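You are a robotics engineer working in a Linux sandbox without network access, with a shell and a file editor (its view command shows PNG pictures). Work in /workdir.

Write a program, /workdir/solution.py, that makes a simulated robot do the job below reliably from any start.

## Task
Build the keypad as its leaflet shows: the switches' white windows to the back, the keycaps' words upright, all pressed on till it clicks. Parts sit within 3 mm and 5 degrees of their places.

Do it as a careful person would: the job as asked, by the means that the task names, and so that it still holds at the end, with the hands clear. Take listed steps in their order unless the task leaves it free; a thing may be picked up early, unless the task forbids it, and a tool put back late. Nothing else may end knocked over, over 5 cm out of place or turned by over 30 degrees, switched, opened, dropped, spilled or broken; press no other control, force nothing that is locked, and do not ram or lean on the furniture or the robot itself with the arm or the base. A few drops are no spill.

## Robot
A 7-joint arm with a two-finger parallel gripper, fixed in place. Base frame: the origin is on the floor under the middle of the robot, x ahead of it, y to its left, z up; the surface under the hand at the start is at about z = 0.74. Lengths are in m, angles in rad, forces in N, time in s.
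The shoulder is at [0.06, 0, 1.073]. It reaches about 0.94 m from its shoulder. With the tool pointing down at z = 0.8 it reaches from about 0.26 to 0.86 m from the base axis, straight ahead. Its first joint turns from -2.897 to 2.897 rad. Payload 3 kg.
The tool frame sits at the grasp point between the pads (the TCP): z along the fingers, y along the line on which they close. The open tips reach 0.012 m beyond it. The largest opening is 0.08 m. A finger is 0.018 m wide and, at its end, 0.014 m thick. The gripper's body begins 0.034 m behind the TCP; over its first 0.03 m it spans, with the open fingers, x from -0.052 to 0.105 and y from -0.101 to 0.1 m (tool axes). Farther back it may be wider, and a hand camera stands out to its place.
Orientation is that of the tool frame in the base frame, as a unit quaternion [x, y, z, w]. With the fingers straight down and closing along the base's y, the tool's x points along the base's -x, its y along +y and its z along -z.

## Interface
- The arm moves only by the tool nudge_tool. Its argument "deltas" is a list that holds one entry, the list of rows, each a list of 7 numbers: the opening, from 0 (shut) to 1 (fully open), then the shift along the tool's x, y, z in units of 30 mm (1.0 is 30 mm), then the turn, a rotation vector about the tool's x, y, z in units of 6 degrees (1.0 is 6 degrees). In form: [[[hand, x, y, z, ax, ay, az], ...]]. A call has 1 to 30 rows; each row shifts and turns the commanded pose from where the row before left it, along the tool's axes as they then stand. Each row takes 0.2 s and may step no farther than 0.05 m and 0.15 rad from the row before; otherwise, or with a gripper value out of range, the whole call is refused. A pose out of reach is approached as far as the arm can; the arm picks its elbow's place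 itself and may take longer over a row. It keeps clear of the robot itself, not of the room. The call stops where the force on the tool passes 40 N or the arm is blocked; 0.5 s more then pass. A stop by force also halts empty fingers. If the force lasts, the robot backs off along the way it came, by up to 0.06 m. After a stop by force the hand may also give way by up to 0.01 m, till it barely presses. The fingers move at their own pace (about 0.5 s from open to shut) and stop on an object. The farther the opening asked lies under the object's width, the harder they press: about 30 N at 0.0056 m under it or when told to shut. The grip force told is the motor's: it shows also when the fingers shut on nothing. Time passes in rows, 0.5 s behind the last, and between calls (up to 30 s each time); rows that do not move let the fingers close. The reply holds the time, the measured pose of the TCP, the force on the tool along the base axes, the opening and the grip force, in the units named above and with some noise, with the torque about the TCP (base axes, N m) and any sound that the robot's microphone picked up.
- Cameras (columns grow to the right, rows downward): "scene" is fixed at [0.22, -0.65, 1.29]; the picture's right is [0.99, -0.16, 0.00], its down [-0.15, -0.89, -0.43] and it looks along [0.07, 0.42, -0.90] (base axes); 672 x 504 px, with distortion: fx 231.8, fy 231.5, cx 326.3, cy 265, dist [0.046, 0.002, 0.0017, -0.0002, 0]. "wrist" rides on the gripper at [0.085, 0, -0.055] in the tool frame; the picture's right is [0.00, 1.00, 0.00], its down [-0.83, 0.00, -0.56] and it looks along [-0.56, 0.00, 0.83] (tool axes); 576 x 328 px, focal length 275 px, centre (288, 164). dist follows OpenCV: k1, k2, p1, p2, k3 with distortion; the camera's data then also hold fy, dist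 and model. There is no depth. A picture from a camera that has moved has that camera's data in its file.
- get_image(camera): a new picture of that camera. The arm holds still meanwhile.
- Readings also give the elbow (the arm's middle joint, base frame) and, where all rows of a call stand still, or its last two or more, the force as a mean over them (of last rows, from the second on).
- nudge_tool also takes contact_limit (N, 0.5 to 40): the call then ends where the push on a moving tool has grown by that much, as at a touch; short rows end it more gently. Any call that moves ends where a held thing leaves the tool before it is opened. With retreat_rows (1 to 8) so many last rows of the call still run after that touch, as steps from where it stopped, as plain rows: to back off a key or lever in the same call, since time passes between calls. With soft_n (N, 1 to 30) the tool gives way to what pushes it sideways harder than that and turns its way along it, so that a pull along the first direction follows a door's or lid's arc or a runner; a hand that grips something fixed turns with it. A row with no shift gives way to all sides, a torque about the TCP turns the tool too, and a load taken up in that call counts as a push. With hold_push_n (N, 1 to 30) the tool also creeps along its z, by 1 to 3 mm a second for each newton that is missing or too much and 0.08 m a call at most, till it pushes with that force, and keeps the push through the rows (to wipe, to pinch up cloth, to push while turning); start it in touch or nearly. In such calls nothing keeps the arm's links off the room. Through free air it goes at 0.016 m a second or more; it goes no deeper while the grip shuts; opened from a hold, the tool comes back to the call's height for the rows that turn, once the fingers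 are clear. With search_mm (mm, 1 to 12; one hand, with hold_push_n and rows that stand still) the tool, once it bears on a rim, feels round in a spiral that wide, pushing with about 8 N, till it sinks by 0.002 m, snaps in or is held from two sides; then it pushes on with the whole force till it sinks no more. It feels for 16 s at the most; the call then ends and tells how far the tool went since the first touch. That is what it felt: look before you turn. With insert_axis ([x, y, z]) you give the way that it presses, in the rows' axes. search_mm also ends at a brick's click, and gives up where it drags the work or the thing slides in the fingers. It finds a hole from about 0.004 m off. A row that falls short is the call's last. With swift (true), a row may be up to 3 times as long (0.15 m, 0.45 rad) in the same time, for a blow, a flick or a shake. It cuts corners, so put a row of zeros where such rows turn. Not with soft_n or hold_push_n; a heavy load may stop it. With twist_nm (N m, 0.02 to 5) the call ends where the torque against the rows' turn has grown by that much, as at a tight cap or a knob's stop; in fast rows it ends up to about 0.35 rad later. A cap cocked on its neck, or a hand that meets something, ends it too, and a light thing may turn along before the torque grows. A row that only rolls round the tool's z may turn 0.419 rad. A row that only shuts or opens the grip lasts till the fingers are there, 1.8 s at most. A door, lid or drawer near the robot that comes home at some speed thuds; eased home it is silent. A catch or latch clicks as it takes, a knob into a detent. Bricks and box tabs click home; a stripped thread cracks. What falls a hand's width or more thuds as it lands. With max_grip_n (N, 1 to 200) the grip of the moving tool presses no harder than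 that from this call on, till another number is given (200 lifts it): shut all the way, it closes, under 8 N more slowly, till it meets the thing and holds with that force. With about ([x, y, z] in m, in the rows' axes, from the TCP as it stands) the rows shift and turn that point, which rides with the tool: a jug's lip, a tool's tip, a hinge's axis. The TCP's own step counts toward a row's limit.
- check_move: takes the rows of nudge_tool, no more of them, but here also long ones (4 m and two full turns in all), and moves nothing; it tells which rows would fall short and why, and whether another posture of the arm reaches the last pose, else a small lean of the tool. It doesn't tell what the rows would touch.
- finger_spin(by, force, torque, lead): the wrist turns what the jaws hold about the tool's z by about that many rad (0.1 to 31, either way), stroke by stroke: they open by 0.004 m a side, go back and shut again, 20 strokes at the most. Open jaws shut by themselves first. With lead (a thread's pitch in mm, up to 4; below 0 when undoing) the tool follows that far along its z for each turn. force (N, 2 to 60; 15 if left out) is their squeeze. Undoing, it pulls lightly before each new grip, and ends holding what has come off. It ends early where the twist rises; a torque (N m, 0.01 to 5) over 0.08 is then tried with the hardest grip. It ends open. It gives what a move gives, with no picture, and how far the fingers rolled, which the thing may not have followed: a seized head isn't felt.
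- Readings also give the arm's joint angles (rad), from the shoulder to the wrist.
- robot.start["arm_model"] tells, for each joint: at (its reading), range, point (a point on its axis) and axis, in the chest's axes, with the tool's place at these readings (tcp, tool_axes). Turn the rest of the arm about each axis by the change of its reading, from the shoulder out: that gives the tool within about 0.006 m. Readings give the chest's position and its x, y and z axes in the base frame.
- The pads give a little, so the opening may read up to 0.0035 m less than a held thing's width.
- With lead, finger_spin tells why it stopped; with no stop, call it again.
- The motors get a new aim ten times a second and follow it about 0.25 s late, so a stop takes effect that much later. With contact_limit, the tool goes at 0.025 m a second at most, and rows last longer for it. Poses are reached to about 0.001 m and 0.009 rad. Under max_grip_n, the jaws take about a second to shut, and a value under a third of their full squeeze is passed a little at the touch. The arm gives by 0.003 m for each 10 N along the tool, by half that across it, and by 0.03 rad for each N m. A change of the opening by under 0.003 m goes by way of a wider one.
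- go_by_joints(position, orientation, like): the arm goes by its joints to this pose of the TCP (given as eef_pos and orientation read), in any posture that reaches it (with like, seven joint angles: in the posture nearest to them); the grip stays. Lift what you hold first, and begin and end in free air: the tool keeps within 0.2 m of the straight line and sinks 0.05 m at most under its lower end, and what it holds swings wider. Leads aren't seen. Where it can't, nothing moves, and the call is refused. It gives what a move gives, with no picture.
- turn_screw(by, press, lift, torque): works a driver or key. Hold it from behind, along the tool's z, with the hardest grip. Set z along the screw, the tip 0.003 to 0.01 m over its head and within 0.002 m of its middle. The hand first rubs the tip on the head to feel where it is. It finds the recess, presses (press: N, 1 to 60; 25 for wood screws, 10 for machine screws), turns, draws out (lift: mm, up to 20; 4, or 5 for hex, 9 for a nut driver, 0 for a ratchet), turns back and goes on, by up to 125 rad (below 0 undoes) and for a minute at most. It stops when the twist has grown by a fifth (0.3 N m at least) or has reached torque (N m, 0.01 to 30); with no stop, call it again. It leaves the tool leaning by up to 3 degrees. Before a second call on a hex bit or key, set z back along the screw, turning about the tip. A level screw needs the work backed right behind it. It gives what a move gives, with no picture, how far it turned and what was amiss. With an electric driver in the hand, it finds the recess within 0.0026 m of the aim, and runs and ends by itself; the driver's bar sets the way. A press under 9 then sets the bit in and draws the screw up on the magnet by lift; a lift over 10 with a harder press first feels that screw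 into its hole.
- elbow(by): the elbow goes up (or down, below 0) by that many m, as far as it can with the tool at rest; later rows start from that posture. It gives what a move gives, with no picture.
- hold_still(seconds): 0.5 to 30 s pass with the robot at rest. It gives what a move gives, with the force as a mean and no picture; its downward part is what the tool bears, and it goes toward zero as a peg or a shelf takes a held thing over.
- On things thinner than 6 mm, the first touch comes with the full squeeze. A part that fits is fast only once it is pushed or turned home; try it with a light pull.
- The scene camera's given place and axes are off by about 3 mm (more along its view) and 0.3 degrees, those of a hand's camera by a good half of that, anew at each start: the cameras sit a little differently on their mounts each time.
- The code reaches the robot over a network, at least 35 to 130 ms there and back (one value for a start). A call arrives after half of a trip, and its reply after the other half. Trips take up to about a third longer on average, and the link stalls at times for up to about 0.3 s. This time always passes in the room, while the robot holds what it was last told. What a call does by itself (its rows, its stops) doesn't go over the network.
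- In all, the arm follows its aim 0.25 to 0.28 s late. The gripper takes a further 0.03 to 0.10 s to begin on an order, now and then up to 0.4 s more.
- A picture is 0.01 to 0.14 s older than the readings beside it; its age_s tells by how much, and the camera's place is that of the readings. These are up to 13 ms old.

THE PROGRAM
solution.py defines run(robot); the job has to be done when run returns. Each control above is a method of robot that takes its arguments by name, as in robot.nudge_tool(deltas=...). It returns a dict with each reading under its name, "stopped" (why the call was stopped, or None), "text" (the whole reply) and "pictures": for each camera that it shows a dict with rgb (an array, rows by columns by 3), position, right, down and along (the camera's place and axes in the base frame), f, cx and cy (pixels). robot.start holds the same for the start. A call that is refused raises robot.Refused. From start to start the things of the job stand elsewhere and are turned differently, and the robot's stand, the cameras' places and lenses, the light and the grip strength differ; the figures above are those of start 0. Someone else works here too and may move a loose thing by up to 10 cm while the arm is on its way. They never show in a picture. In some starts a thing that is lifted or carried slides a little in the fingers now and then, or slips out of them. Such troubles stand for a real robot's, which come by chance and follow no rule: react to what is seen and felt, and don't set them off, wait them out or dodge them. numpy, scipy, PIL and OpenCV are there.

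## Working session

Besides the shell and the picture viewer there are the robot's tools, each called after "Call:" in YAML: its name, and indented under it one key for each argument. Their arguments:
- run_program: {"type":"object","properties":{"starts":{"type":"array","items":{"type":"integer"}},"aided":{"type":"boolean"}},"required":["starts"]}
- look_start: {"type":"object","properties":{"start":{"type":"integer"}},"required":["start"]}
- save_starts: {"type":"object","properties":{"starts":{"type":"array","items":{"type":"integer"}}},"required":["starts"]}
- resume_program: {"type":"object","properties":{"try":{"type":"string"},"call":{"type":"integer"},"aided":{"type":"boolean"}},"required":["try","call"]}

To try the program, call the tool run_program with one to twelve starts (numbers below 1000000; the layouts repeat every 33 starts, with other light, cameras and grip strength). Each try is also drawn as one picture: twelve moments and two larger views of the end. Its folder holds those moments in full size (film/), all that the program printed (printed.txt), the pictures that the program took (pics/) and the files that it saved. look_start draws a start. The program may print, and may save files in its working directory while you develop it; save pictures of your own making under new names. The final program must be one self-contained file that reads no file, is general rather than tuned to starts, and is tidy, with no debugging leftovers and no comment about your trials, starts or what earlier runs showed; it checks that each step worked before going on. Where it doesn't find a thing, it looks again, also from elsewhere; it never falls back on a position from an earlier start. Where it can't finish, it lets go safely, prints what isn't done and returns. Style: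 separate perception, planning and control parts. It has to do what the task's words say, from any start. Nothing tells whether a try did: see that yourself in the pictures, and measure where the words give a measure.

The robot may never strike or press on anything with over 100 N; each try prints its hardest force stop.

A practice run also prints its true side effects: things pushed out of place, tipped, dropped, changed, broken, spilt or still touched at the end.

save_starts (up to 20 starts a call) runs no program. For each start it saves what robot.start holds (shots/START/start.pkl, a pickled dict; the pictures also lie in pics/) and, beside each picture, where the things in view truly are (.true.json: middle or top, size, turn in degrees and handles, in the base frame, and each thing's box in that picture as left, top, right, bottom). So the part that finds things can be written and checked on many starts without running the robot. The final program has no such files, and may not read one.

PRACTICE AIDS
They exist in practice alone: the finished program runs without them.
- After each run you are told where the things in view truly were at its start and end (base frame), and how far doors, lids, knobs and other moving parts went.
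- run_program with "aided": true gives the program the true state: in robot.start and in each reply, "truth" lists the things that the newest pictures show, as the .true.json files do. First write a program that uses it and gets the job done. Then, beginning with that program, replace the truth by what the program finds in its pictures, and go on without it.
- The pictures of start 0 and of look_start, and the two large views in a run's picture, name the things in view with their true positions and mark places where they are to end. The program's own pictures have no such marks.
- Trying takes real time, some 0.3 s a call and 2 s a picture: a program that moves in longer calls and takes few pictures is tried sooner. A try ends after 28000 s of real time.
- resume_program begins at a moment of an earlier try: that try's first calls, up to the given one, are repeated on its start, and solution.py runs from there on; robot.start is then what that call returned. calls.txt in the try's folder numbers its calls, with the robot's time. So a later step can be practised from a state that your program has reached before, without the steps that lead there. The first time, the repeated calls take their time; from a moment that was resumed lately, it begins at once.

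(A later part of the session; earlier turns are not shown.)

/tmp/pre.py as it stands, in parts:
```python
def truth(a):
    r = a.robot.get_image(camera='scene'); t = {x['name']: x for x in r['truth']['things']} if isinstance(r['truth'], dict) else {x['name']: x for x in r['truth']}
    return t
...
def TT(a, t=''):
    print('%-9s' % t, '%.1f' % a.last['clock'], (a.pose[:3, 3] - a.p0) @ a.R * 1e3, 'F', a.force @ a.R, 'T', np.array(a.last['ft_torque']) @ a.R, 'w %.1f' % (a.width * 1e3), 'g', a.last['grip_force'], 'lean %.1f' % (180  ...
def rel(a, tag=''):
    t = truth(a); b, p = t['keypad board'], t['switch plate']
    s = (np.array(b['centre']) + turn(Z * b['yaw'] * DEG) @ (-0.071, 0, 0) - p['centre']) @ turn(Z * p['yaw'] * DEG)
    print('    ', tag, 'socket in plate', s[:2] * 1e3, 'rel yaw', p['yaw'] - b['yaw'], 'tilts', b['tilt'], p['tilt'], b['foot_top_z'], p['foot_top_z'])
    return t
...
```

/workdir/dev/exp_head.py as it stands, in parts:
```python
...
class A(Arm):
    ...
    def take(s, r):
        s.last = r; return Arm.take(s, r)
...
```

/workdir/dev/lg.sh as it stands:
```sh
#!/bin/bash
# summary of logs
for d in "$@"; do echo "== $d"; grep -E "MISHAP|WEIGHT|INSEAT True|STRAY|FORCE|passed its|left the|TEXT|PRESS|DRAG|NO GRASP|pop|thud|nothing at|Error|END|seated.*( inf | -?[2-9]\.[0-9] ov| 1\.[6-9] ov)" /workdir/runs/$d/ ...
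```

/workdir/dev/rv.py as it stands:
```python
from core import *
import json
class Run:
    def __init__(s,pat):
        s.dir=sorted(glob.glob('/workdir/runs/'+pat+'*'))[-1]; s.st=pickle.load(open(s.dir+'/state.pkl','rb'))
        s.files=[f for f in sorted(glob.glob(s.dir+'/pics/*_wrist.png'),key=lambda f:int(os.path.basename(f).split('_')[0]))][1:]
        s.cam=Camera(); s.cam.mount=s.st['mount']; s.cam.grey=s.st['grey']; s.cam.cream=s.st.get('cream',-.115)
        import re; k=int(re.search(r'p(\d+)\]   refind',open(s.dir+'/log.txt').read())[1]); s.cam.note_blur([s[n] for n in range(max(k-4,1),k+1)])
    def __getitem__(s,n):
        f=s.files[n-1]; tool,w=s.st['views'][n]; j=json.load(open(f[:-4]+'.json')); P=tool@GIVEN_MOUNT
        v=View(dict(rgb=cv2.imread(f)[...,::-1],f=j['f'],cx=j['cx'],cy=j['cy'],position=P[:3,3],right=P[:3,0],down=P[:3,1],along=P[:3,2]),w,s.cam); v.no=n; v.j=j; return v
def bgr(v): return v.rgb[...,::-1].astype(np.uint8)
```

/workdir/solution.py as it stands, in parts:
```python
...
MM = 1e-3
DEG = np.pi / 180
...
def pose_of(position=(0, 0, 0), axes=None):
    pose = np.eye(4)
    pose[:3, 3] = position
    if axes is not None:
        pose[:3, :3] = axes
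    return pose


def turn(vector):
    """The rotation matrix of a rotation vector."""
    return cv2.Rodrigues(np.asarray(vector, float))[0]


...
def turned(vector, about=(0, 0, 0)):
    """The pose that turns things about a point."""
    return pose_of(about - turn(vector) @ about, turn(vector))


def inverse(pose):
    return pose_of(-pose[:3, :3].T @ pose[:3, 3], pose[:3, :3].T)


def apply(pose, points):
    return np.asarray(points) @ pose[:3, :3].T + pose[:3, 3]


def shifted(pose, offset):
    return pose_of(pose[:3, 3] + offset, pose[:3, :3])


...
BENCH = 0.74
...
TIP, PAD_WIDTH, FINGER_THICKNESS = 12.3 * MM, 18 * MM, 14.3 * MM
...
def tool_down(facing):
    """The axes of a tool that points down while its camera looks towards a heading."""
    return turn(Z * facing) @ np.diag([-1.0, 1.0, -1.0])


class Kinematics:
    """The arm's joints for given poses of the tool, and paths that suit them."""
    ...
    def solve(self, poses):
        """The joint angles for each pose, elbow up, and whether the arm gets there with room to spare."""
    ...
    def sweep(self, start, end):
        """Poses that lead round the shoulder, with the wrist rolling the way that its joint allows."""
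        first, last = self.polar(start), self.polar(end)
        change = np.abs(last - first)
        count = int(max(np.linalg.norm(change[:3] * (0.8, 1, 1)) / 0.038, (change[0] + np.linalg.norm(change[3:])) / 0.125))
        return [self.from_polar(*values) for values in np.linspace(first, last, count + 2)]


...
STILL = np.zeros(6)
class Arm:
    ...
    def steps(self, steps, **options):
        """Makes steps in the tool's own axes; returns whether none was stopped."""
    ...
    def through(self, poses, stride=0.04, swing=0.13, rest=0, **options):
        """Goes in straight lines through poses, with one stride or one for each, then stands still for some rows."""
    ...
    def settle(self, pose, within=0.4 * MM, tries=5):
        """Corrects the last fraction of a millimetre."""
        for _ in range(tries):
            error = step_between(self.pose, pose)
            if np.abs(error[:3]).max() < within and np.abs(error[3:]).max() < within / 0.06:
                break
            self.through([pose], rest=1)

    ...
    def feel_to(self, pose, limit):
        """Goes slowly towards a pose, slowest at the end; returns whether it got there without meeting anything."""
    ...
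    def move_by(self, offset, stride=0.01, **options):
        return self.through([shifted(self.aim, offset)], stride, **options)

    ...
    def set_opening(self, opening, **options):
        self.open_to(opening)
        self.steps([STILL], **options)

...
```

```bash
cd /workdir && cat src/00_head.py src/20_product.py; cat /tmp/pre.py; cat dev/exp_head.py; cat /tmp/cfg.py
```

```text
"""Assembles the keypad of the leaflet: board, plate, seven switches, seven keycaps, two knobs.

The file has five parts: geometry, the product, perception, planning and control; the job at
its end ties them together. Lengths are in m and angles in rad unless a name says otherwise.
A pose is a 4 x 4 matrix. In the keypad's frame x points right, y to the back and z up.
"""
import itertools
from contextlib import suppress
from dataclasses import dataclass
from functools import cache, cached_property, partial, reduce

import cv2
import numpy as np
from scipy import ndimage
from scipy.spatial.transform import Rotation

MM = 1e-3
DEG = np.pi / 180
X, Y, Z = np.eye(3)



# ======================================================================================
# The product and the hand
# ======================================================================================

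STUDS = [(-69, -19), (-69, 19), (69, -23), (69, 23)]
SHAFTS = [(46, 16), (46, -16)]
# A finger hardly fits between the two rows. So the switches go in in zigzag from the left, each held
# by its right half, where the other row is still empty.
KEYS = {"red": (-54, -16), "white": (-43, 16), "green": (-32, -16), "purple": (-21, 16),
        "yellow": (-10, -16), "orange": (1, 16), "blue": (12, -16)}

BENCH = 0.74
BASE_HEIGHT, TRAY_HEIGHT, RAIL_HEIGHT = 12 * MM, 6 * MM, 12 * MM
CLUTTER_HEIGHT, LOW_CLUTTER = 26 * MM, 10 * MM       # a safe guess and a bold one at the height of unknown things
BASE = Shape([Solid("base", rounded(162.5, 70.3, 5.7), 0), Solid("stripe", square(136, 4.1, (0, -33.1)), 0.2)]
             + [Solid("brass", circle(7, at, 12), 0, 8) for at in STUDS]
             + [Solid("stud", circle(4, at, 12), 8, 15.6) for at in STUDS]
             + [Solid("stud", circle(4, at, 12), 15.6, 19.5, circle(1.9, at, 12)) for at in STUDS], 1.5)
BOARD = Shape([Solid("green", square(150, 58), -1.6, 0), Solid("socket", square(7.5, 9, (-71, 0)), -4.8, -1.6)]
              + [Solid("bare", circle(4.4, at, 12), 0) for at in STUDS]
              + [Solid("bare", circle(4.8, at, 12), 0) for at in KEYS.values()]
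              + [Solid("gold", circle(2.2, np.add(at, pad), 8), 0)
                 for at in KEYS.values() for pad in ((-3.8, 3.8), (2.5, 5.0))]
              + [Solid("encoder", square(12, at=at), 0, 5.5) for at in SHAFTS]
              + [Solid("shaft", circle(6, at, 12), 5.5, 19) for at in SHAFTS], 1.5)
PLATE = Shape([Solid("steel", square(150, 58), 0), Solid("feet", square(130, 40), -5, -4)]
              + [Solid("hole", circle(4.4, at, 12), 0.02) for at in STUDS]
              + [Solid("hole", square(14, at=at), 0.02) for at in [*KEYS.values(), *SHAFTS]], 1.5)
BOARD_WEIGHT, PLATE_WEIGHT = 0.41, 0.28               # in N
SOCKET_END = np.array([-75, 0, -1.6]) * MM            # the board's edge under which its socket stands out
SWITCH = Shape([Solid("black", circle(3.8, count=8), -9.25, -5.95),
                Solid("black", square(13.7), -5.95, -0.95),
                Solid("black", square(15.6), -0.95, 1.55),
                Solid("black", square(15.6), 1.55, 5.5, square(12.1)),
                Solid("teal", square(7.2, 6.6), 5.5, 5.7),
                Solid("teal", square(4, 1.3), 5.7, 9.25), Solid("teal", square(1.3, 4), 5.7, 9.25),
                Solid("white", square(8.1, 3.2, (0, 5)), 4.5, 5.65)], 0.8)
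CAP = Shape([Solid("side", square(18), -5.5, -1), Solid("side", square(18), -1, 5.5, square(13.8)),
             Solid("top", square(13.8), 5.5)], 0.8)
KNOB = Shape([Solid("knurl", circle(20.2, count=24), -7.9, 7), Solid("end", circle(18, count=24), -8, -7.9),
              Solid("knurl", circle(20.2, count=24), 7, 8, circle(18, count=24)), Solid("end", circle(18, count=24), 8)], 0.8)
WORDS = dict(zip(KEYS, ("ERASE", "COPY", "WRITE", "TEST", "CHECK", "HALT", "EJECT")))
DARK_WORDS = ("COPY", "HALT", "CHECK")
WORD_LENGTH, CAP_TOP, KNOB_END = 11.3 * MM, 5.5 * MM, 8 * MM


class Hold:
    """Two opposite faces of a part by which the pads can take it (given in mm).

    The pads close along the y of its frame. With levels for the fingertips and places along its x,
    the best first, it serves to mount the part; without them, only to move or right it.
    """

    def __init__(self, width, length, low, high, tips=(), places=(0,), yaw=0.0, at=(0, 0), deepest=-np.inf):
        self.frame = pose_of(np.r_[at, 0] * MM, turn(Z * yaw * DEG))
        self.width, self.length, self.deepest = width * MM, length * MM, deepest * MM
        self.tips, self.places = np.array(tips) * MM, np.array(places) * MM
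        self.middle = Z * (low + high) / 2 * MM
        self.face = np.array([(u, 0, z) for u in np.arange(0.5 - length / 2, length / 2)
                              for z in np.arange(low + 0.25, high, 0.5)]) * MM - self.middle


@dataclass(eq=False)
class Kind:
    """A sort of part: how it looks, how it may lie, how it is held and how it goes in."""
    name: str
    shape: Shape
    looks: dict                       # its materials, each with the likeness that it shows and a weight
    holds: list
    radius: float
    folds: int                        # in how many turns about its z its outline is the same
    entry: float                      # how far above its seat it meets the rim, stud or shaft
    rests: dict                       # tilts in degrees at which it may be set down, and their costs
    word: str = ""
    double: "Kind" = None             # another part that can be mistaken for it

    @property
    def small(self):
        return self.radius < 0.02

    @cached_property
    def envelope(self):
        """A shape that holds it however it is turned."""
        reach = 1.5 * self.radius / MM
        return Shape([Solid("air", circle(2 * reach), -reach, reach)], 20)

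    @property
    def crown(self):
        """The point on which to press it."""
        return np.array([0 if self.small else 29 * MM, 0, self.shape.corners[:, 2].max() if self.small else 0])


BOARD_KIND = Kind("board", BOARD, {"green": ("green", 1), "encoder": ("not green", 2), "shaft": ("not green", 2)},
                  [Hold(58, 130, -1.6, 0, tips=(-3.2, -2.6, -2), places=(0, -12, 12, -24, 24, -36, 36))]
                  + [Hold(6, 3, 7, 19, yaw=yaw, at=at, deepest=6.5) for at in SHAFTS for yaw in range(0, 180, 30)],
                  radius=60 * MM, folds=2, entry=11.5 * MM, rests={0: 0})
PLATE_KIND = Kind("plate", PLATE, {"steel": ("steel", 1), "hole": ("not steel", 1)},
                  [Hold(58, 130, -2, 0, tips=(-3.2, -2.6, -2), places=(0, -12, 12, -24, 24, -36, 36))],
                  radius=60 * MM, folds=2, entry=9.5 * MM, rests={0: 0})
SWITCH_KIND = Kind("switch", SWITCH, {"black": ("black", 1), "teal": ("teal", 2), "white": ("window", 2)},
                   [Hold(15.6, 15, -1, 1.5, tips=[-0.2], places=[7.7]), Hold(15.6, 15, -1, 1.5, yaw=90)],
                   radius=10 * MM, folds=4, entry=5 * MM, rests={0: 0, 33.5: 3, 42: 3.5, 78: 8, 90: 8.5, 118: 11})
TOPPLING = {0: 0, 12: 0.8, 24: 1.6, 36: 2.5, 42: 3, 90: 9, 108: 9.5, 120: 10.5}
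KNOB_KIND = Kind("knob", KNOB, {"end": ("white", 1), "knurl": ("white", 1)},
                 [Hold(20.2, 3, -8, 7, tips=(3, 4), yaw=yaw) for yaw in range(0, 180, 30)],
                 radius=11 * MM, folds=24, entry=9.3 * MM, rests=TOPPLING)
# With the back row on, the outer caps of the front row are held by their outer halves, and the
# inner ones are put on leaning forward, so that the finger behind them stays out of the gap.
CAP_OFFSETS, CAP_LEANS = {"blue": 8.3, "red": -8.3}, {"yellow": 16, "green": 16}
CAP_KINDS = {colour: Kind(colour + " keycap", CAP, {"side": (colour, 1), "top": (colour, 1)},
                          [Hold(18, 18, -5.5, -1, tips=(-3.6, -3), places=[CAP_OFFSETS.get(colour, 0)]),
                           Hold(18, 18, -5.5, -1, yaw=90)],
                          radius=10 * MM, folds=4, entry=2.5 * MM, rests=TOPPLING, word=word,
                          double=KNOB_KIND if colour == "white" else None)
             for colour, word in WORDS.items()}


class Step:
    """A part and its seat in the keypad's frame (given in mm)."""

    def __init__(self, name, kind, at, height, yaw=0.0, lean=0.0):
        self.name, self.kind = name, kind
        self.seat = pose_of(np.r_[at, height] * MM, turn(Z * yaw * DEG))
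        self.leans, self.lean = bool(lean), turned(X * lean * DEG, (0, 0, -4.5 * MM))


STEPS = ([Step("board", BOARD_KIND, (0, 0), 9.6), Step("plate", PLATE_KIND, (0, 0), 14.3)]
         + [Step(f"switch for the {colour} key", SWITCH_KIND, at, 15.25) for colour, at in KEYS.items()]
         + [Step(f"{colour} keycap", CAP_KINDS[colour], KEYS[colour], 27.15, lean=CAP_LEANS.get(colour, 0))
            for colour in ("orange", "purple", "white", "blue", "yellow", "green", "red")]
         + [Step("front knob", KNOB_KIND, SHAFTS[1], 27, yaw=-30), Step("back knob", KNOB_KIND, SHAFTS[0], 27, yaw=90)])
SEAT_PLAY = 1.9 * MM


@cache
def keypad_shape(count):
    """The keypad after so many steps."""
    return Shape(BASE.solids + [solid.moved(step.seat[:3, 3]) for step in STEPS[:count] for solid in step.kind.shape.solids
                                if count < 2 or solid.material not in ("bare", "gold", "socket", "feet")], 1.2)


LEAFLET = Shape([Solid("paper", square(420, 203, (0, 98.5)), 10, 265, square(420, 56, (0, 172)))], 6)
LEAFLET_SLOPE = np.tan(60 * DEG)

CAMERA_AXIS = unit(np.array([-0.5624, 0, 0.8269]))
GIVEN_MOUNT = pose_of((0.085, 0, -0.055), np.array([Y, np.cross(CAMERA_AXIS, Y), CAMERA_AXIS]).T)
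FULL_OPENING = 0.08


def finger_shape(opening):
    gap = opening / MM / 2
    return Shape([solid for side in (1, -1) for solid in (
        Solid("finger", square(18, 16, (0, side * (gap + 8))), -8, 9.5, square(18, 14.5, (0, side * (gap + 7.25)))),
        Solid("finger", square(21, 16, (0, side * (gap + 19))), -40, -7, square(18, 9, (0, side * (gap + 12)))))], 4)


def box_points(xs, ys, zs, spacing):
    """Points through a box that is given by its bounds in mm."""
    ranges = [np.linspace(low, high, int((high - low) / spacing) + 2) for low, high in (xs, ys, zs)]
    return np.stack(np.meshgrid(*ranges), -1).reshape(-1, 3) * MM


TIP, PAD_WIDTH, FINGER_THICKNESS = 12.3 * MM, 18 * MM, 14.3 * MM
HAND_POINTS = np.vstack([box_points((-50, 37), (-95, 95), (-32.1, -32), 12), box_points((-52, 40), (-102, 102), (-90, -47), 50),
                         box_points((62, 77), (-27, 27), (-34.1, -34), 12), box_points((92, 107), (-27, 27), (-53.1, -53), 12),
                         box_points((-65, 110), (-65, 65), (-130, -85), 70), box_points((-65, 65), (-65, 65), (-280, -180), 130)])


def hand_points(opening, shut=None):
    """Points of the hand that may touch things as the fingers go from one opening to another."""
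    inner, outer = (opening if shut is None else shut) / MM / 2, opening / MM / 2
    finger = np.vstack([box_points((-9, 9), (inner, outer + FINGER_THICKNESS / MM), (TIP / MM, TIP / MM), 3),
                        box_points((-9, 9), (outer, outer + 16), (-8, 5), 9), box_points((-10, 10), (outer + 8, outer + 26), (-22, -22), 11)])
    return np.unique(np.vstack([HAND_POINTS, finger, finger * (1, -1, 1)]), axis=0)


REST_POINTS = np.unique(hand_points(0) * (1, 0, 1), axis=0)
def truth(a):
    r = a.robot.get_image(camera='scene'); t = {x['name']: x for x in r['truth']['things']} if isinstance(r['truth'], dict) else {x['name']: x for x in r['truth']}
    return t
def show(a, tag):
    t = truth(a)
    for n in ('keypad board', 'switch plate'):
        if n in t: print('   ', tag, n, t[n]['centre'], 'yaw', t[n]['yaw'], 'tilt', t[n]['tilt'], t[n]['foot_top_z'])
    return t
def TT(a, t=''):
    print('%-9s' % t, '%.1f' % a.last['clock'], (a.pose[:3, 3] - a.p0) @ a.R * 1e3, 'F', a.force @ a.R, 'T', np.array(a.last['ft_torque']) @ a.R, 'w %.1f' % (a.width * 1e3), 'g', a.last['grip_force'], 'lean %.1f' % (180 - tilt_of(a.pose) / DEG), a.sounds, (a.last.get('stopped') or '')[:40]); a.sounds = ''
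def rel(a, tag=''):
    t = truth(a); b, p = t['keypad board'], t['switch plate']
    s = (np.array(b['centre']) + turn(Z * b['yaw'] * DEG) @ (-0.071, 0, 0) - p['centre']) @ turn(Z * p['yaw'] * DEG)
    print('    ', tag, 'socket in plate', s[:2] * 1e3, 'rel yaw', p['yaw'] - b['yaw'], 'tilts', b['tilt'], p['tilt'], b['foot_top_z'], p['foot_top_z'])
    return t
_MODEL = {'at': [-0.25045, -0.51679, -0.01553, 2.77595, -0.00977, 0.88226, -0.25813], 'range': [[-2.86234, 2.86234], [-1.72788, 1.72788], [-2.86234, 2.86234], [0.10472, 3.03687], [-2.86234, 2.86234], [-0.57596, 3.12414], [-3.64774, 2.07694]], 'point': [[0.06, 0.0, 0.0], [0.06, 0.0, 0.0], [-0.0913, 0.0387, 0.2747], [-0.0221, 0.0197, 0.3155], [0.3151, -0.07, 0.1353], [0.3151, -0.07, 0.1353], [0.4002, -0.0925, 0.0283]], 'axis': [[0.0, 0.0, 1.0], [0.2479, 0.9688, 0.0], [-0.4787, 0.1225, 0.8694], [0.2609, 0.9653, 0.0076], [0.7468, -0.1968, -0.6353], [0.2549, 0.967, 0.0], [0.0001, 0.0, -1.0]], 'slides': [False, False, False, False, False, False, False], 'tcp': [0.4003, -0.0925, -0.0717], 'tool_axes': [[-1.0, -0.0005, -0.0001], [-0.0005, 1.0, 0.0], [0.0001, 0.0, -1.0]]}

np.set_printoptions(suppress=True, linewidth=200, precision=2)
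class A(Arm):
    def __init__(s, robot, hand=0.0):
        s.robot = robot; s.camera = Camera(); s.hand = hand; s.sounds = ''; s.take(robot.start); s.aim = s.pose; s.p0 = s.pose[:3, 3].copy(); s.R = np.eye(3)
    def take(s, r):
        s.last = r; return Arm.take(s, r)
    def T(s, t=''):
        print('%-9s' % t, '%.1f' % s.last['clock'], (s.pose[:3, 3] - s.p0) @ s.R * 1e3, 'F', s.force @ s.R, 'w %.1f' % (s.width * 1e3), 'g', s.last['grip_force'], s.sounds); s.sounds = ''
import json,numpy as np,cv2,glob
def rot(a): a=np.radians(a); return np.array([[np.cos(a),-np.sin(a)],[np.sin(a),np.cos(a)]])
KEYS=[(-54,-16),(-43,16),(-32,-16),(-21,16),(-10,-16),(1,16),(12,-16),(46,16),(46,-16)]
sq=lambda w,h,c=(0,0): np.array([(-w/2,-h/2),(w/2,-h/2),(w/2,h/2),(-w/2,h/2)])+c
ims=[]
for n in range(33):
    th={}
    for f in glob.glob(f'shots/{n}/pics/*true.json'):
        for t in json.load(open(f))['things']: th[t['name']]=t
    if 'keypad board' not in th or 'switch plate' not in th: print(n,'missing'); continue
    b,p=th['keypad board'],th['switch plate']
    tob=lambda q:(( (rot(p['yaw'])@np.array(q).T).T+np.array(p['centre'][:2])*1e3-np.array(b['centre'][:2])*1e3)@rot(b['yaw']))
    s=(rot(b['yaw'])@(-71,0)+np.array(b['centre'][:2])*1e3-np.array(p['centre'][:2])*1e3)@rot(p['yaw'])
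    if abs(s[0])<83 and abs(s[1])<37:
        print(n,'socket in plate',s.round(1),'rel yaw',(p['yaw']-b['yaw']+180)%360-180,'z',b['centre'][2],b['foot_top_z'],'tilt',b['tilt'],p['tilt'])
        im=np.full((420,520,3),255,np.uint8); P=lambda q:np.int32(np.array(q)*(1.6,-1.6)+(360,210))
        cv2.fillPoly(im,[P(tob(sq(150,58)))],(190,190,190))
        for k in KEYS: cv2.fillPoly(im,[P(tob(sq(14,14,k)))],(255,255,255))
        for k in [(-69,-19),(-69,19),(69,-23),(69,23)]: cv2.circle(im,tuple(map(int,P(tob([k]))[0])),5,(0,0,0),1)
        cv2.polylines(im,[P(sq(150,58))],True,(0,140,0),2); cv2.polylines(im,[P(sq(7.5,9,(-71,0)))],True,(0,0,255),2)
        cv2.putText(im,str(n),(5,25),0,.9,(0,0,0),2); ims.append(im)
while len(ims)%3: ims.append(ims[0]*0+255)
cv2.imwrite('/tmp/a.png',np.vstack([np.hstack(ims[i:i+3]) for i in range(0,len(ims),3)]))
```

```bash
cd /workdir && python /tmp/cfg.py && ls runs | tail -20 && cat /tmp/e.py
```

```text
12 socket in plate [16.1 13.4] rel yaw 175.0 z 0.766 [0.753, 0.78] tilt 1 0
13 socket in plate [18.8 25.1] rel yaw 154.0 z 0.768 [0.751, 0.784] tilt 3 0
15 socket in plate [-30.2  30.9] rel yaw 98.0 z 0.767 [0.751, 0.784] tilt 3 8
24 socket in plate [-34.9   6.2] rel yaw 101.0 z 0.765 [0.751, 0.779] tilt 1 3
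30 socket in plate [73.5  8.6] rel yaw -178.0 z 0.767 [0.753, 0.781] tilt 1 0
31 socket in plate [ 30.6 -30. ] rel yaw -160.0 z 0.768 [0.75, 0.785] tilt 5 0
070_start107
070_start108
070_start109
070_start110
070_start92
070_start94
070_start95
071_start78
072_start78
073_start78
074_start78
075_start78
076_start78
077_start78
078_start78
079_start78
080_start78
081_start78
082_start78
083_start78
def run(robot):
    a = A(robot, 0.72); B = pose_of((0.50, 0.13, BENCH + 6.5 * MM), turn(-Z * np.pi / 2)); a.R = B[:3, :3]; a.p0 = B[:3, 3]; kin = Kinematics(dict(robot.start, arm_model=_MODEL))
    a.set_opening(0.064); a.move_by(40 * MM * Z, rest=1); rel(a)
    a.open_to(0.012)
    tools = np.array([B @ pose_of((-76 * MM, 0, TIP - 1 * MM), turn(-Y * 3 * DEG) @ tool_down(f)) for f in (np.pi / 2, -np.pi / 2)])
    tool = tools[kin.solve(tools)[1].argmax()]
    a.through(kin.sweep(a.pose, shifted(tool, 30 * MM * Z)), rest=1); a.through([shifted(tool, 3 * MM * Z)], 4 * MM, rest=2); TT(a, 'at')
    a.steps([STILL] * 15, hold_push_n=30); TT(a, 'push'); rel(a)
    a.open_to(0.06)
    for k in range(10):
        a.steps([STILL] * 10, hold_push_n=30, max_grip_n=8 + 2 * k); TT(a, 'open %d' % (8 + 2 * k))
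        if k % 2: rel(a)
        if a.width > 0.05: break
    rel(a)
```

View /tmp/a.png

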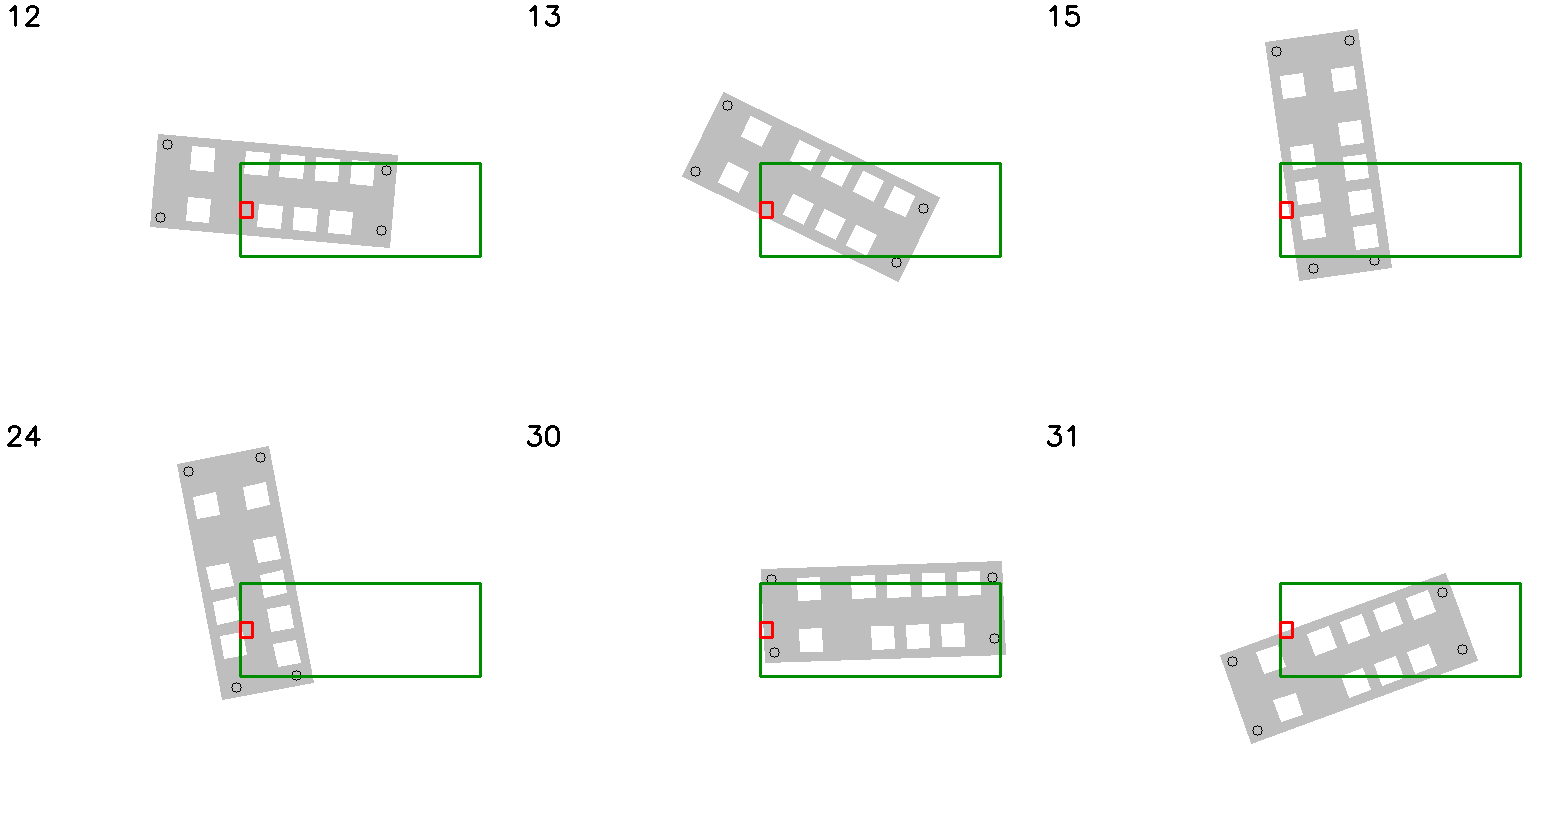

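```bash
cd /workdir && cat > /tmp/e.py <<'EOF'
def rel3(a, tag=''):
    t = truth(a); b, p = t['keypad board'], t['switch plate']
    print('    ', tag, 'b', b['centre'], b['yaw'], b['tilt'], 'p', p['centre'], p['yaw'], p['tilt'], 'dist %.1f' % (1e3 * np.linalg.norm(np.subtract(b['centre'], p['centre']))))
def run(robot):
    a = A(robot, 0.0); B = pose_of((0.50, 0.13, BENCH + 6.5 * MM), turn(-Z * np.pi / 2)); a.p0 = B[:3, 3]; kin = Kinematics(dict(robot.start, arm_model=_MODEL))
    print(a.pose, a.width); rel3(a)
    inB = inverse(B) @ a.pose; print(inB)
    a.move_by(0.19 * Z, 0.02, rest=1); rel3(a)
    best = None
    for yaw in range(0, 360, 30):
        Bv = pose_of((0.52, 0.13, BENCH + 0.15), turn(Z * yaw * DEG) @ turn(-Y * 90 * DEG))
        tool = Bv @ inB
        path = [pose_of(tool[:3, 3] + 0.02 * Z, turn(Z * yaw * DEG) @ turn(-Y * k * DEG) @ inB[:3, :3]) for k in range(0, 91, 10)]
        q, ok = kin.solve(np.array(path + [shifted(tool, -0.03 * Z)])); print(yaw, ok.astype(int), q[-1])
        if ok.all() and best is None: best = path, tool
    path, tool = best
    a.through(kin.sweep(a.pose, path[0]), rest=1); a.through(path, rest=2); TT(a, 'vertical'); rel3(a)
    a.feel_to(shifted(tool, -0.05 * Z), 2); TT(a, 'touch'); rel3(a)
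    for k in range(12):
        for _ in range(4):
            a.move_by(-np.clip((22 - a.force[2]) * 0.12, -1, 1.5) * MM * Z, rest=2)
        a.take(robot.hold_still(seconds=5)); TT(a, 'push'); rel3(a)
        if a.width < 0.05: break
EOF
cat src/*.py dev/exp_head.py /tmp/pre.py /tmp/e.py > solution.py
```

```text
(no output)
```

Call:
resume_program:
  try: "080_start78"
  call: 15
  aided: true

```text
start 78: the program ran to its end; ended at 181 s after 81 calls; force stops 0; side effects: kp board is still touched; kp plate is still touched; picture: runs/084_start78/film.png
truly, at the start (base frame, m): keypad board middle [0.774, -0.085, 0.766], turned 91.0 degrees; switch plate middle [0.763, -0.139, 0.754], turned -94.0 degrees; key switch middle [0.433, 0.031, 0.749], turned 53.0 degrees; red keycap middle [0.45, -0.182, 0.745], turned -134.0 degrees; key switch middle [0.447, -0.035, 0.749], turned -30.0 degrees; green keycap middle [0.76, -0.302, 0.745], turned 88.0 degrees; key switch middle [0.715, -0.388, 0.749], turned 62.0 degrees; yellow keycap middle [0.769, -0.36, 0.745], turned 118.0 degrees; key switch middle [0.691, 0.161, 0.749], turned -146.0 degrees; blue keycap middle [0.493, -0.188, 0.745], turned 130.0 degrees; key switch middle [0.558, -0.321, 0.755], turned 78.0 degrees; white keycap middle [0.443, -0.374, 0.745], turned -134.0 degrees; key switch middle [0.604, -0.037, 0.748], turned 90.0 degrees; purple keycap middle [0.686, -0.351, 0.749], turned -95.0 degrees; key switch middle [0.773, 0.085, 0.749], turned -60.0 degrees; orange keycap middle [0.582, -0.268, 0.745], turned -136.0 degrees
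truly, at the end (base frame, m): keypad board middle [0.522, 0.123, 0.868], turned -145.0 degrees; switch plate middle [0.511, 0.135, 0.815], turned 111.0 degrees; key switch middle [0.433, 0.031, 0.749], turned 53.0 degrees; red keycap middle [0.45, -0.182, 0.745], turned -134.0 degrees; key switch middle [0.447, -0.035, 0.749], turned -30.0 degrees; green keycap middle [0.76, -0.302, 0.745], turned 88.0 degrees; key switch middle [0.715, -0.388, 0.749], turned 62.0 degrees; yellow keycap middle [0.769, -0.36, 0.745], turned 118.0 degrees; blue keycap middle [0.493, -0.188, 0.745], turned 130.0 degrees; key switch middle [0.558, -0.321, 0.755], turned 78.0 degrees; white keycap middle [0.443, -0.374, 0.745], turned -134.0 degrees; key switch middle [0.604, -0.037, 0.748], turned 90.0 degrees; purple keycap middle [0.686, -0.351, 0.749], turned -95.0 degrees; key switch middle [0.773, 0.085, 0.749], turned -60.0 degrees; orange keycap middle [0.582, -0.268, 0.745], turned -136.0 degrees; knurled knob middle [0.717, -0.278, 0.748], turned 109.0 degrees
-179.0 90 dist 56.6
touch     51.6 [ 19.2  -9.  160.6] F [-0.1 -0.6  1.3] T [ 0.   -0.01  0.  ] w 56.8 g 25.8 lean 89.5  stopped in row 2: the force on the tool 
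      b [0.519, 0.122, 0.871] -65.0 90 p [0.507, 0.134, 0.817] -179.0 90 dist 56.6
push      62.4 [ 20.1  -9.  160.2] F [-0.83 -0.48 15.04] T [ 0.18 -0.05 -0.03] w 56.8 g 26.0 lean 90.1  
      b [0.52, 0.122, 0.871] -117.0 91 p [0.508, 0.134, 0.817] 178.0 90 dist 56.6
push      73.0 [ 21.4  -8.4 159.4] F [-1.13 -0.21 19.91] T [ 0.21 -0.16  0.01] w 56.8 g 25.6 lean 90.2  
      b [0.522, 0.123, 0.871] -150.0 90 p [0.51, 0.135, 0.817] 178.0 90 dist 56.6
push      83.8 [ 20.9  -8.7 158.3] F [-0.39 -0.19 20.42] T [ 0.19 -0.2   0.03] w 57.2 g 26.4 lean 90.3  
      b [0.522, 0.122, 0.871] -155.0 91 p [0.511, 0.134, 0.816] 173.0 90 dist 57.4
push      94.5 [ 21.5  -9.5 157.3] F [-0.31 -0.27 20.57] T [ 0.22 -0.27  0.01] w 57.2 g 25.7 lean 90.2  
      b [0.522, 0.122, 0.871] -152.0 91 p [0.512, 0.134, 0.816] 170.0 91 dist 57.2
push      105.2 [ 21.1  -9.  157.1] F [ 0.24 -0.56 19.92] T [ 0.16 -0.38  0.03] w 57.2 g 25.9 lean 90.2  
      b [0.522, 0.123, 0.871] -159.0 91 p [0.512, 0.135, 0.816] 170.0 91 dist 57.2
push      116.0 [ 21.1  -8.6 155.5] F [ 0.37 -0.42 18.43] T [ 0.17 -0.34  0.  ] w 57.1 g 26.3 lean 90.1  
      b [0.522, 0.123, 0.87] -161.0 91 p [0.512, 0.135, 0.816] 170.0 91 dist 56.2
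push      126.7 [ 21.3  -8.2 155.4] F [ 0.23 -0.46 20.01] T [ 0.16 -0.38  0.03] w 57.1 g 26.4 lean 90.2  
      b [0.523, 0.123, 0.87] -163.0 91 p [0.512, 0.135, 0.816] 171.0 90 dist 56.4
push      137.4 [ 20.9  -8.4 154.5] F [-0.31 -0.62 20.  ] T [ 0.13 -0.29 -0.02] w 57.2 g 26.2 lean 90.2  
      b [0.522, 0.123, 0.87] -148.0 91 p [0.512, 0.135, 0.816] 170.0 90 dist 56.2
push      148.2 [ 20.4  -8.2 153.5] F [-0.28 -0.69 20.42] T [ 0.19 -0.27  0.01] w 57.2 g 26.1 lean 90.2  
      b [0.522, 0.123, 0.869] -146.0 91 p [0.511, 0.135, 0.815] 153.0 90 dist 56.4
push      158.9 [ 20.6  -8.7 153. ] F [-1.12 -0.54 23.02] T [ 0.17 -0.13  0.01] w 57.1 g 26.0 lean 90.3  
      b [0.522, 0.122, 0.869] -140.0 92 p [0.51, 0.135, 0.815] 124.0 91 dist 56.8
push      169.7 [ 21.2  -8.3 152.8] F [-1.9  -0.48 21.03] T [0.19 0.   0.03] w 57.1 g 25.5 lean 90.3  
      b [0.522, 0.123, 0.869] -139.0 91 p [0.511, 0.135, 0.815] 136.0 90 dist 56.4
push      180.4 [ 20.6  -8.  152.6] F [-1.25 -0.38 20.76] T [ 0.19 -0.12  0.02] w 57.1 g 25.8 lean 90.2  
      b [0.522, 0.123, 0.868] -145.0 91 p [0.511, 0.135, 0.815] 111.0 90 dist 55.4
```

```bash
cd /workdir && ls runs | grep -E 'start(24|57|90|13|46|79)$'; W=170 dev/lg.sh 065_start90 | head -30; head -60 runs/065_start90/calls.txt | cut -c1-110 | tail -32
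```

```text
019_start57
020_start46
020_start57
036_start79
037_start79
038_start79
039_start79
047_start79
048_start79
049_start79
050_start79
051_start79
052_start79
053_start90
065_start90
== 065_start90
[  45  103s p17]   WEIGHT 0.73
[  64  164s p20]   WEIGHT 0.67
[  82  220s p23]   WEIGHT 0.65
[ 102  271s p26]    stopped stopped in row 5: the held thing left the tool; the commanded pose is now the measured one [0.134, -0.4748, 0.779] [0.1, -0.6, 0.1]
[ 102  271s p26] MISHAP the fingers do not hold the board as they should [0.134, -0.4748, 0.779] w 0.0001
[ 129  333s p37]   STRAY lead [ 42. -70.  -6.] found
[ 136  365s p38]   WEIGHT 0.72
[ 157  420s p41]   WEIGHT 0.67
[ 180  492s p44]   WEIGHT 0.73
[ 202  551s p47]   WEIGHT 0.75
[ 202  551s p47] MISHAP there is no free place for the board [-0.0535, -0.5432, 0.7828] w 0.0569
[ 242  643s p58]   WEIGHT 0.68
[ 266  716s p61]   WEIGHT 0.71
[ 290  778s p64]   WEIGHT 0.74
[ 290  778s p64] MISHAP there is no free place for the board [-0.0637, -0.5336, 0.7811] w 0.0572
[ 328  864s p75]   WEIGHT 0.64
[ 352  937s p78]   WEIGHT 0.77
[ 374  996s p81]   WEIGHT 0.74
[ 374  996s p81] MISHAP there is no free place for the board [-0.0635, -0.5327, 0.781] w 0.0571
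[ 413 1082s p92]   WEIGHT 0.71
[ 437 1154s p95]   WEIGHT 0.77
[ 456 1214s p98]   WEIGHT 0.64
[ 477 1279s p101]   WEIGHT 0.76
[ 499 1346s p104]   WEIGHT 0.71
[ 520 1404s p107]   WEIGHT 0.81
[ 520 1404s p107] MISHAP there is no free place for the board [0.0852, -0.4349, 0.7794] w 0.0569
[ 554 1482s p118]   WEIGHT 0.80
[ 575 1540s p121]   WEIGHT 0.74
[ 597 1613s p124]   WEIGHT 0.64
29 61.2 s nudge_tool
30 61.3 s get_image
31 64.1 s nudge_tool
32 64.2 s get_image
33 68.5 s nudge_tool
34 68.5 s get_image
35 79.2 s nudge_tool
36 82.5 s nudge_tool
37 82.6 s get_image
38 83.7 s nudge_tool
39 86.7 s nudge_tool
40 87.7 s nudge_tool
41 88.6 s nudge_tool
42 89.6 s nudge_tool
43 91.0 s nudge_tool
44 92.6 s nudge_tool
45 103.2 s hold_still
46 109.8 s nudge_tool
47 114.8 s nudge_tool
48 117.0 s nudge_tool
49 123.6 s nudge_tool
50 124.9 s nudge_tool
51 126.2 s nudge_tool
52 127.8 s nudge_tool
53 132.4 s nudge_tool
54 132.5 s get_image
55 135.2 s go_by_joints
56 139.4 s nudge_tool
57 139.5 s get_image
58 146.2 s nudge_tool
59 146.3 s get_image
60 147.4 s nudge_tool
```

Call:
look_start:
  start: 90

```text
clock: 0.0
eef_pos: [0.4518, -0.1769, 0.9836]
orientation: [0.0, 1.0, 0.0, 0.0]
force: [0.9, -0.3, 0.7]
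ft_torque: [0.02, 0.01, 0.02]
width: 0.08
grip_force: 0.0
joint angles: [0.332, -0.309, -0.761, 2.562, -0.29, 0.827, -0.206]
elbow: [0.0374, -0.0668, 1.3899]
chest position: [-0.0002, -0.0, 1.073]
chest axes: [[1.0, 0.0, 0.0], [0.0, 1.0, 0.0], [0.0, 0.0, 1.0]]
pictures: runs/085_start90/pics/000_scene.png, runs/085_start90/pics/000_wrist.png
```

```bash
cd /workdir && cat dev/v.py; ls runs/065_start90/pics | head -50 | tr '\n' ' '; cd dev; python v.py 2 065_start90:16,17,18,19
```

```text
import sys; sys.path.insert(0,'/workdir/dev')
from rv import *
ims=[]
for a in sys.argv[2:]:
    pat,ns=a.split(':'); R=Run(pat)
    for n in ns.split(','):
        im=np.ascontiguousarray(((R[int(n)].rgb[::-1,::-1,::-1]/255)**.8*255).astype(np.uint8)); cv2.putText(im,pat[-2:]+':'+n,(3,14),0,.5,(0,0,255)); ims.append(im)
tile(ims,int(sys.argv[1]))
000_scene.json 000_scene.png 000_wrist.json 000_wrist.png 001_scene.json 001_scene.png 004_wrist.json 004_wrist.png 008_wrist.json 008_wrist.png 010_wrist.json 010_wrist.png 013_wrist.json 013_wrist.png 015_wrist.json 015_wrist.png 018_wrist.json 018_wrist.png 021_wrist.json 021_wrist.png 023_wrist.json 023_wrist.png 026_wrist.json 026_wrist.png 028_wrist.json 028_wrist.png 031_wrist.json 031_wrist.png 033_wrist.json 033_wrist.png 036_wrist.json 036_wrist.png 038_wrist.json 038_wrist.png 041_wrist.json 041_wrist.png 043_wrist.json 043_wrist.png 047_wrist.json 047_wrist.png 071_wrist.json 071_wrist.png 074_wrist.json 074_wrist.png 077_wrist.json 077_wrist.png 095_wrist.json 095_wrist.png 097_wrist.json 097_wrist.png 
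```

View /tmp/a.png

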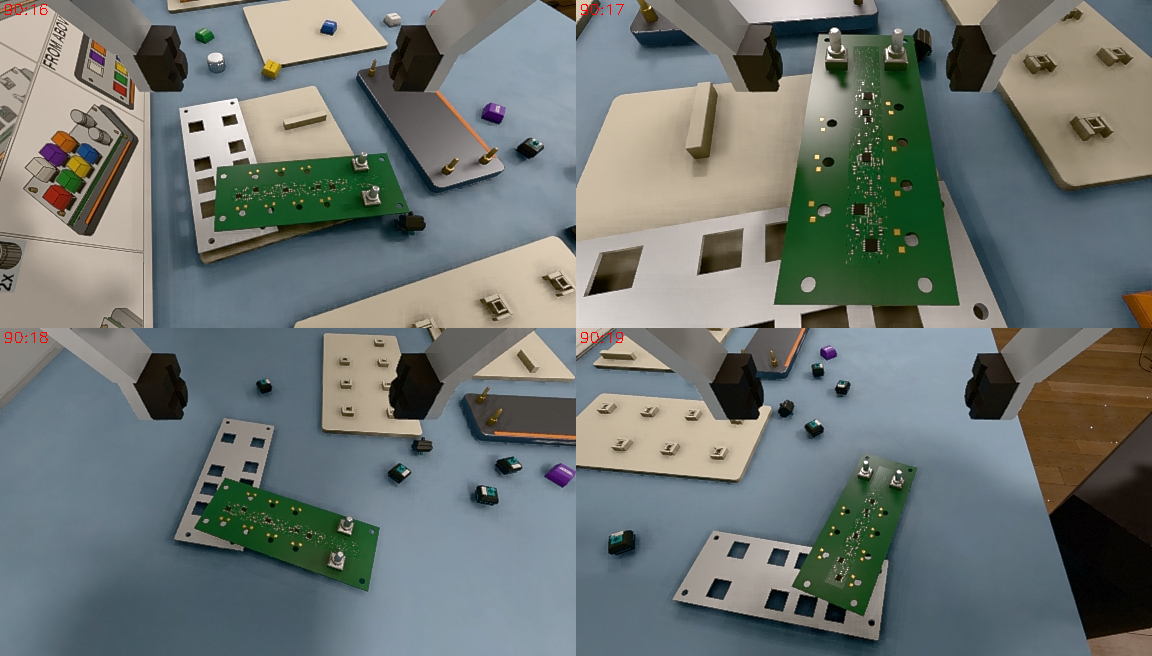

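View /workdir/runs/085_start90/pics/000_scene.png

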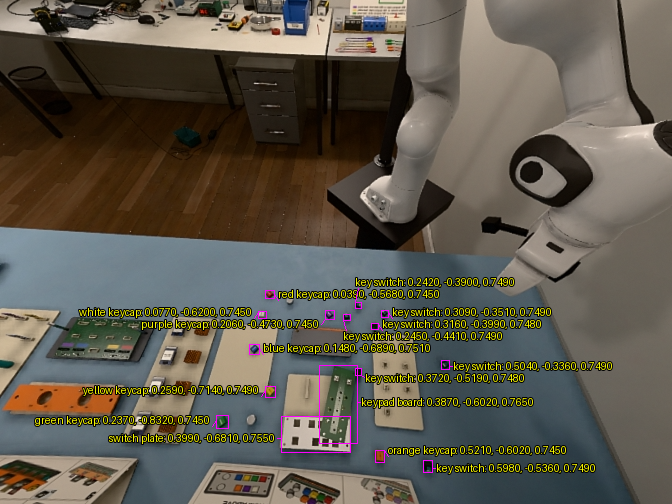

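```bash
cd /workdir && cat > /tmp/e.py <<'EOF'
def run(robot):
    a = A(robot, 0.85); kin = Kinematics(dict(robot.start, arm_model=_MODEL))
    t = rel(a); b, p = t['keypad board'], t['switch plate']; print(b['centre'], p['centre'], p['yaw'])
    P = pose_of((*p['centre'][:2], BENCH), turn(Z * p['yaw'] * DEG)); a.R = P[:3, :3]; a.p0 = P[:3, 3]
    tools = np.array([P @ pose_of((12 * MM, 0, TIP + 0.6 * MM), tool_down(f)) for f in (0, np.pi)])
    tool = tools[kin.solve(tools)[1].argmax()]
    a.through(kin.sweep(a.pose, shifted(tool, 40 * MM * Z)), rest=1); a.through([shifted(tool, 6 * MM * Z)], 6 * MM, rest=2); a.feel_to(tool, 2); a.settle(tool); TT(a, 'at')
    a.set_opening(0, max_grip_n=200); TT(a, 'shut')
    a.move_by(2.5 * MM * Z, rest=1); base = a.aim
    pivot = apply(P, (0, -43 * MM, 2.5 * MM))
    for k in range(2, 26, 2):
        a.through([turned(P[:3, 0] * k * DEG, pivot) @ base], swing=0.01, rest=3); TT(a, 'roll %d' % k); rel(a)
        if a.width < 0.05 or a.last.get('stopped'): break
EOF
cat src/*.py dev/exp_head.py /tmp/pre.py /tmp/e.py > solution.py
```

```text
(no output)
```

Call:
resume_program:
  try: "065_start90"
  call: 57
  aided: true

```text
start 90: the program ran to its end; ended at 175 s after 31 calls; force stops 0; side effects: kp plate is still touched; picture: runs/086_start90/film.png
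truly, at the start (base frame, m): keypad board middle [0.387, -0.602, 0.765], turned 125.0 degrees; switch plate middle [0.399, -0.681, 0.755], turned -134.0 degrees; key switch middle [0.372, -0.519, 0.748], turned 28.0 degrees; red keycap middle [0.039, -0.568, 0.745], turned 1.0 degrees; key switch middle [0.316, -0.399, 0.748], turned -45.0 degrees; green keycap middle [0.237, -0.832, 0.745], turned 174.0 degrees; key switch middle [0.504, -0.336, 0.749], turned 166.0 degrees; yellow keycap middle [0.259, -0.714, 0.749], turned -175.0 degrees; key switch middle [0.309, -0.351, 0.749], turned 90.0 degrees; blue keycap middle [0.148, -0.689, 0.751], turned -86.0 degrees; key switch middle [0.242, -0.39, 0.749], turned -55.0 degrees; white keycap middle [0.077, -0.62, 0.745], turned 136.0 degrees; key switch middle [0.598, -0.536, 0.749], turned -135.0 degrees; purple keycap middle [0.206, -0.473, 0.745], turned -2.0 degrees; key switch middle [0.245, -0.441, 0.749], turned 63.0 degrees; orange keycap middle [0.521, -0.602, 0.745], turned -47.0 degrees
truly, at the end (base frame, m): keypad board middle [0.329, -0.244, 0.774], turned -149.0 degrees; switch plate middle [0.408, -0.233, 0.77], turned -44.0 degrees; key switch middle [0.372, -0.519, 0.748], turned 28.0 degrees; red keycap middle [0.039, -0.568, 0.745], turned 1.0 degrees; key switch middle [0.316, -0.399, 0.748], turned -45.0 degrees; green keycap middle [0.237, -0.832, 0.745], turned 174.0 degrees; key switch middle [0.504, -0.336, 0.749], turned 166.0 degrees; yellow keycap middle [0.259, -0.714, 0.749], turned -175.0 degrees; key switch middle [0.309, -0.351, 0.749], turned 90.0 degrees; blue keycap middle [0.148, -0.689, 0.751], turned -86.0 degrees; key switch middle [0.242, -0.39, 0.749], turned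 -55.0 degrees; white keycap middle [0.077, -0.62, 0.745], turned 136.0 degrees; key switch middle [0.598, -0.536, 0.749], turned -135.0 degrees; purple keycap middle [0.206, -0.473, 0.745], turned -2.0 degrees; key switch middle [0.245, -0.441, 0.749], turned 63.0 degrees; orange keycap middle [0.521, -0.602, 0.745], turned -47.0 degrees
 g 0.0 lean 0.3  
shut      149.3 [12.56 -0.19 13.  ] F [-0.03  0.18  0.13] T [-0.04 -0.03  0.01] w 56.8 g 21.0 lean 0.3  
roll 2    152.3 [11.86 -0.38 17.7 ] F [ 0.1  -0.23  0.96] T [-0.15  0.05  0.01] w 56.8 g 21.3 lean 1.8  
      socket in plate [-35.16   6.04] rel yaw 101.0 tilts 5 5 [0.737, 0.775] [0.744, 0.755]
roll 4    154.3 [12.17 -0.64 18.9 ] F [ 0.07 -0.44  0.95] T [-0.19  0.02  0.07] w 56.7 g 20.6 lean 3.6  
      socket in plate [-35.05   6.65] rel yaw 102.0 tilts 7 7 [0.737, 0.779] [0.742, 0.76]
roll 6    156.3 [12.42 -2.18 20.4 ] F [-0.09 -0.33  2.07] T [-0.4   0.11  0.03] w 56.7 g 21.5 lean 5.4  
      socket in plate [-34.98   5.24] rel yaw 102.0 tilts 8 8 [0.737, 0.783] [0.742, 0.764]
roll 8    158.4 [12.25 -1.91 23.1 ] F [0.02 0.09 4.03] T [-0.6   0.21 -0.04] w 56.7 g 21.0 lean 6.9  
      socket in plate [-34.98   5.24] rel yaw 102.0 tilts 10 10 [0.737, 0.786] [0.744, 0.769]
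roll 10   160.4 [12.18 -2.9  22.9 ] F [-0.05  0.14  1.15] T [-0.17  0.06 -0.03] w 56.7 g 21.1 lean 9.6  
      socket in plate [-34.31   5.98] rel yaw 102.0 tilts 10 10 [0.737, 0.787] [0.745, 0.77]
roll 12   162.4 [12.09 -3.62 24.3 ] F [0.18 0.16 1.2 ] T [-0.29  0.08 -0.01] w 56.7 g 21.1 lean 11.4  
      socket in plate [-34.98   5.24] rel yaw 102.0 tilts 11 11 [0.737, 0.789] [0.746, 0.772]
roll 14   164.5 [12.08 -3.48 25.7 ] F [-0.04  0.31  1.48] T [-0.15 -0.05  0.04] w 56.8 g 20.9 lean 13.8  
      socket in plate [-34.98   5.24] rel yaw 102.0 tilts 11 12 [0.737, 0.792] [0.748, 0.774]
roll 16   166.5 [12.89 -4.98 27.6 ] F [-0.09 -0.59  2.27] T [-0.39  0.11  0.02] w 56.8 g 21.1 lean 15.3  
      socket in plate [-34.31   5.98] rel yaw 102.0 tilts 12 12 [0.737, 0.794] [0.75, 0.777]
roll 18   168.6 [12.32 -5.94 28.8 ] F [-0.45  0.02  0.69] T [-0.15  0.04 -0.01] w 57.2 g 20.8 lean 17.8  
      socket in plate [-33.57   5.31] rel yaw 102.0 tilts 14 14 [0.737, 0.798] [0.748, 0.782]
roll 20   170.6 [11.83 -6.97 29.9 ] F [-0.28  0.14  0.28] T [-0.11  0.02 -0.02] w 56.9 g 20.6 lean 19.9  
      socket in plate [-32.74   5.22] rel yaw 103.0 tilts 16 17 [0.737, 0.802] [0.746, 0.787]
roll 22   172.6 [12.05 -7.03 30.5 ] F [-0.03  0.08  0.2 ] T [-0.08 -0.01 -0.02] w 56.8 g 20.7 lean 22.2  
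      socket in plate [-31.2   4.4] rel yaw 104.0 tilts 19 19 [0.737, 0.807] [0.743, 0.793]
roll 24   174.7 [11.98 -9.09 31.7 ] F [-0.26  0.12  0.19] T [-0.05  0.03 -0.02] w 56.8 g 20.9 lean 24.2  
      socket in plate [-30.81   5.79] rel yaw 105.0 tilts 21 21 [0.737, 0.81] [0.742, 0.797]
```

```bash
cd /workdir && cat > /tmp/e.py <<'EOF'
def run(robot):
    a = A(robot, 0.0); kin = Kinematics(dict(robot.start, arm_model=_MODEL))
    t = rel(a); b, p = t['keypad board'], t['switch plate']
    B = pose_of((*b['centre'][:2], BENCH + 6.3 * MM), turn(Z * b['yaw'] * DEG)); a.R = B[:3, :3]; a.p0 = B[:3, 3]
    tools = np.array([B @ pose_of((-62 * MM, 0, TIP), tool_down(f)) for f in (0, np.pi)])
    tool = tools[kin.solve(tools)[1].argmax()]
    a.through(kin.sweep(a.pose, shifted(tool, 40 * MM * Z)), rest=1); a.through([shifted(tool, 6 * MM * Z)], 6 * MM, rest=2); a.feel_to(shifted(tool, -3 * MM * Z), 2); TT(a, 'at')
    a.steps([STILL] * 15, hold_push_n=30); TT(a, 'push')
    for k in range(8):
        for _ in range(4):
            a.through([shifted(a.aim, 3.5 * MM * B[:3, 0])], 0.12 * MM, hold_push_n=30)
        TT(a, 'pull'); rel(a)
EOF
cat src/*.py dev/exp_head.py /tmp/pre.py /tmp/e.py > solution.py
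```

```text
(no output)
```

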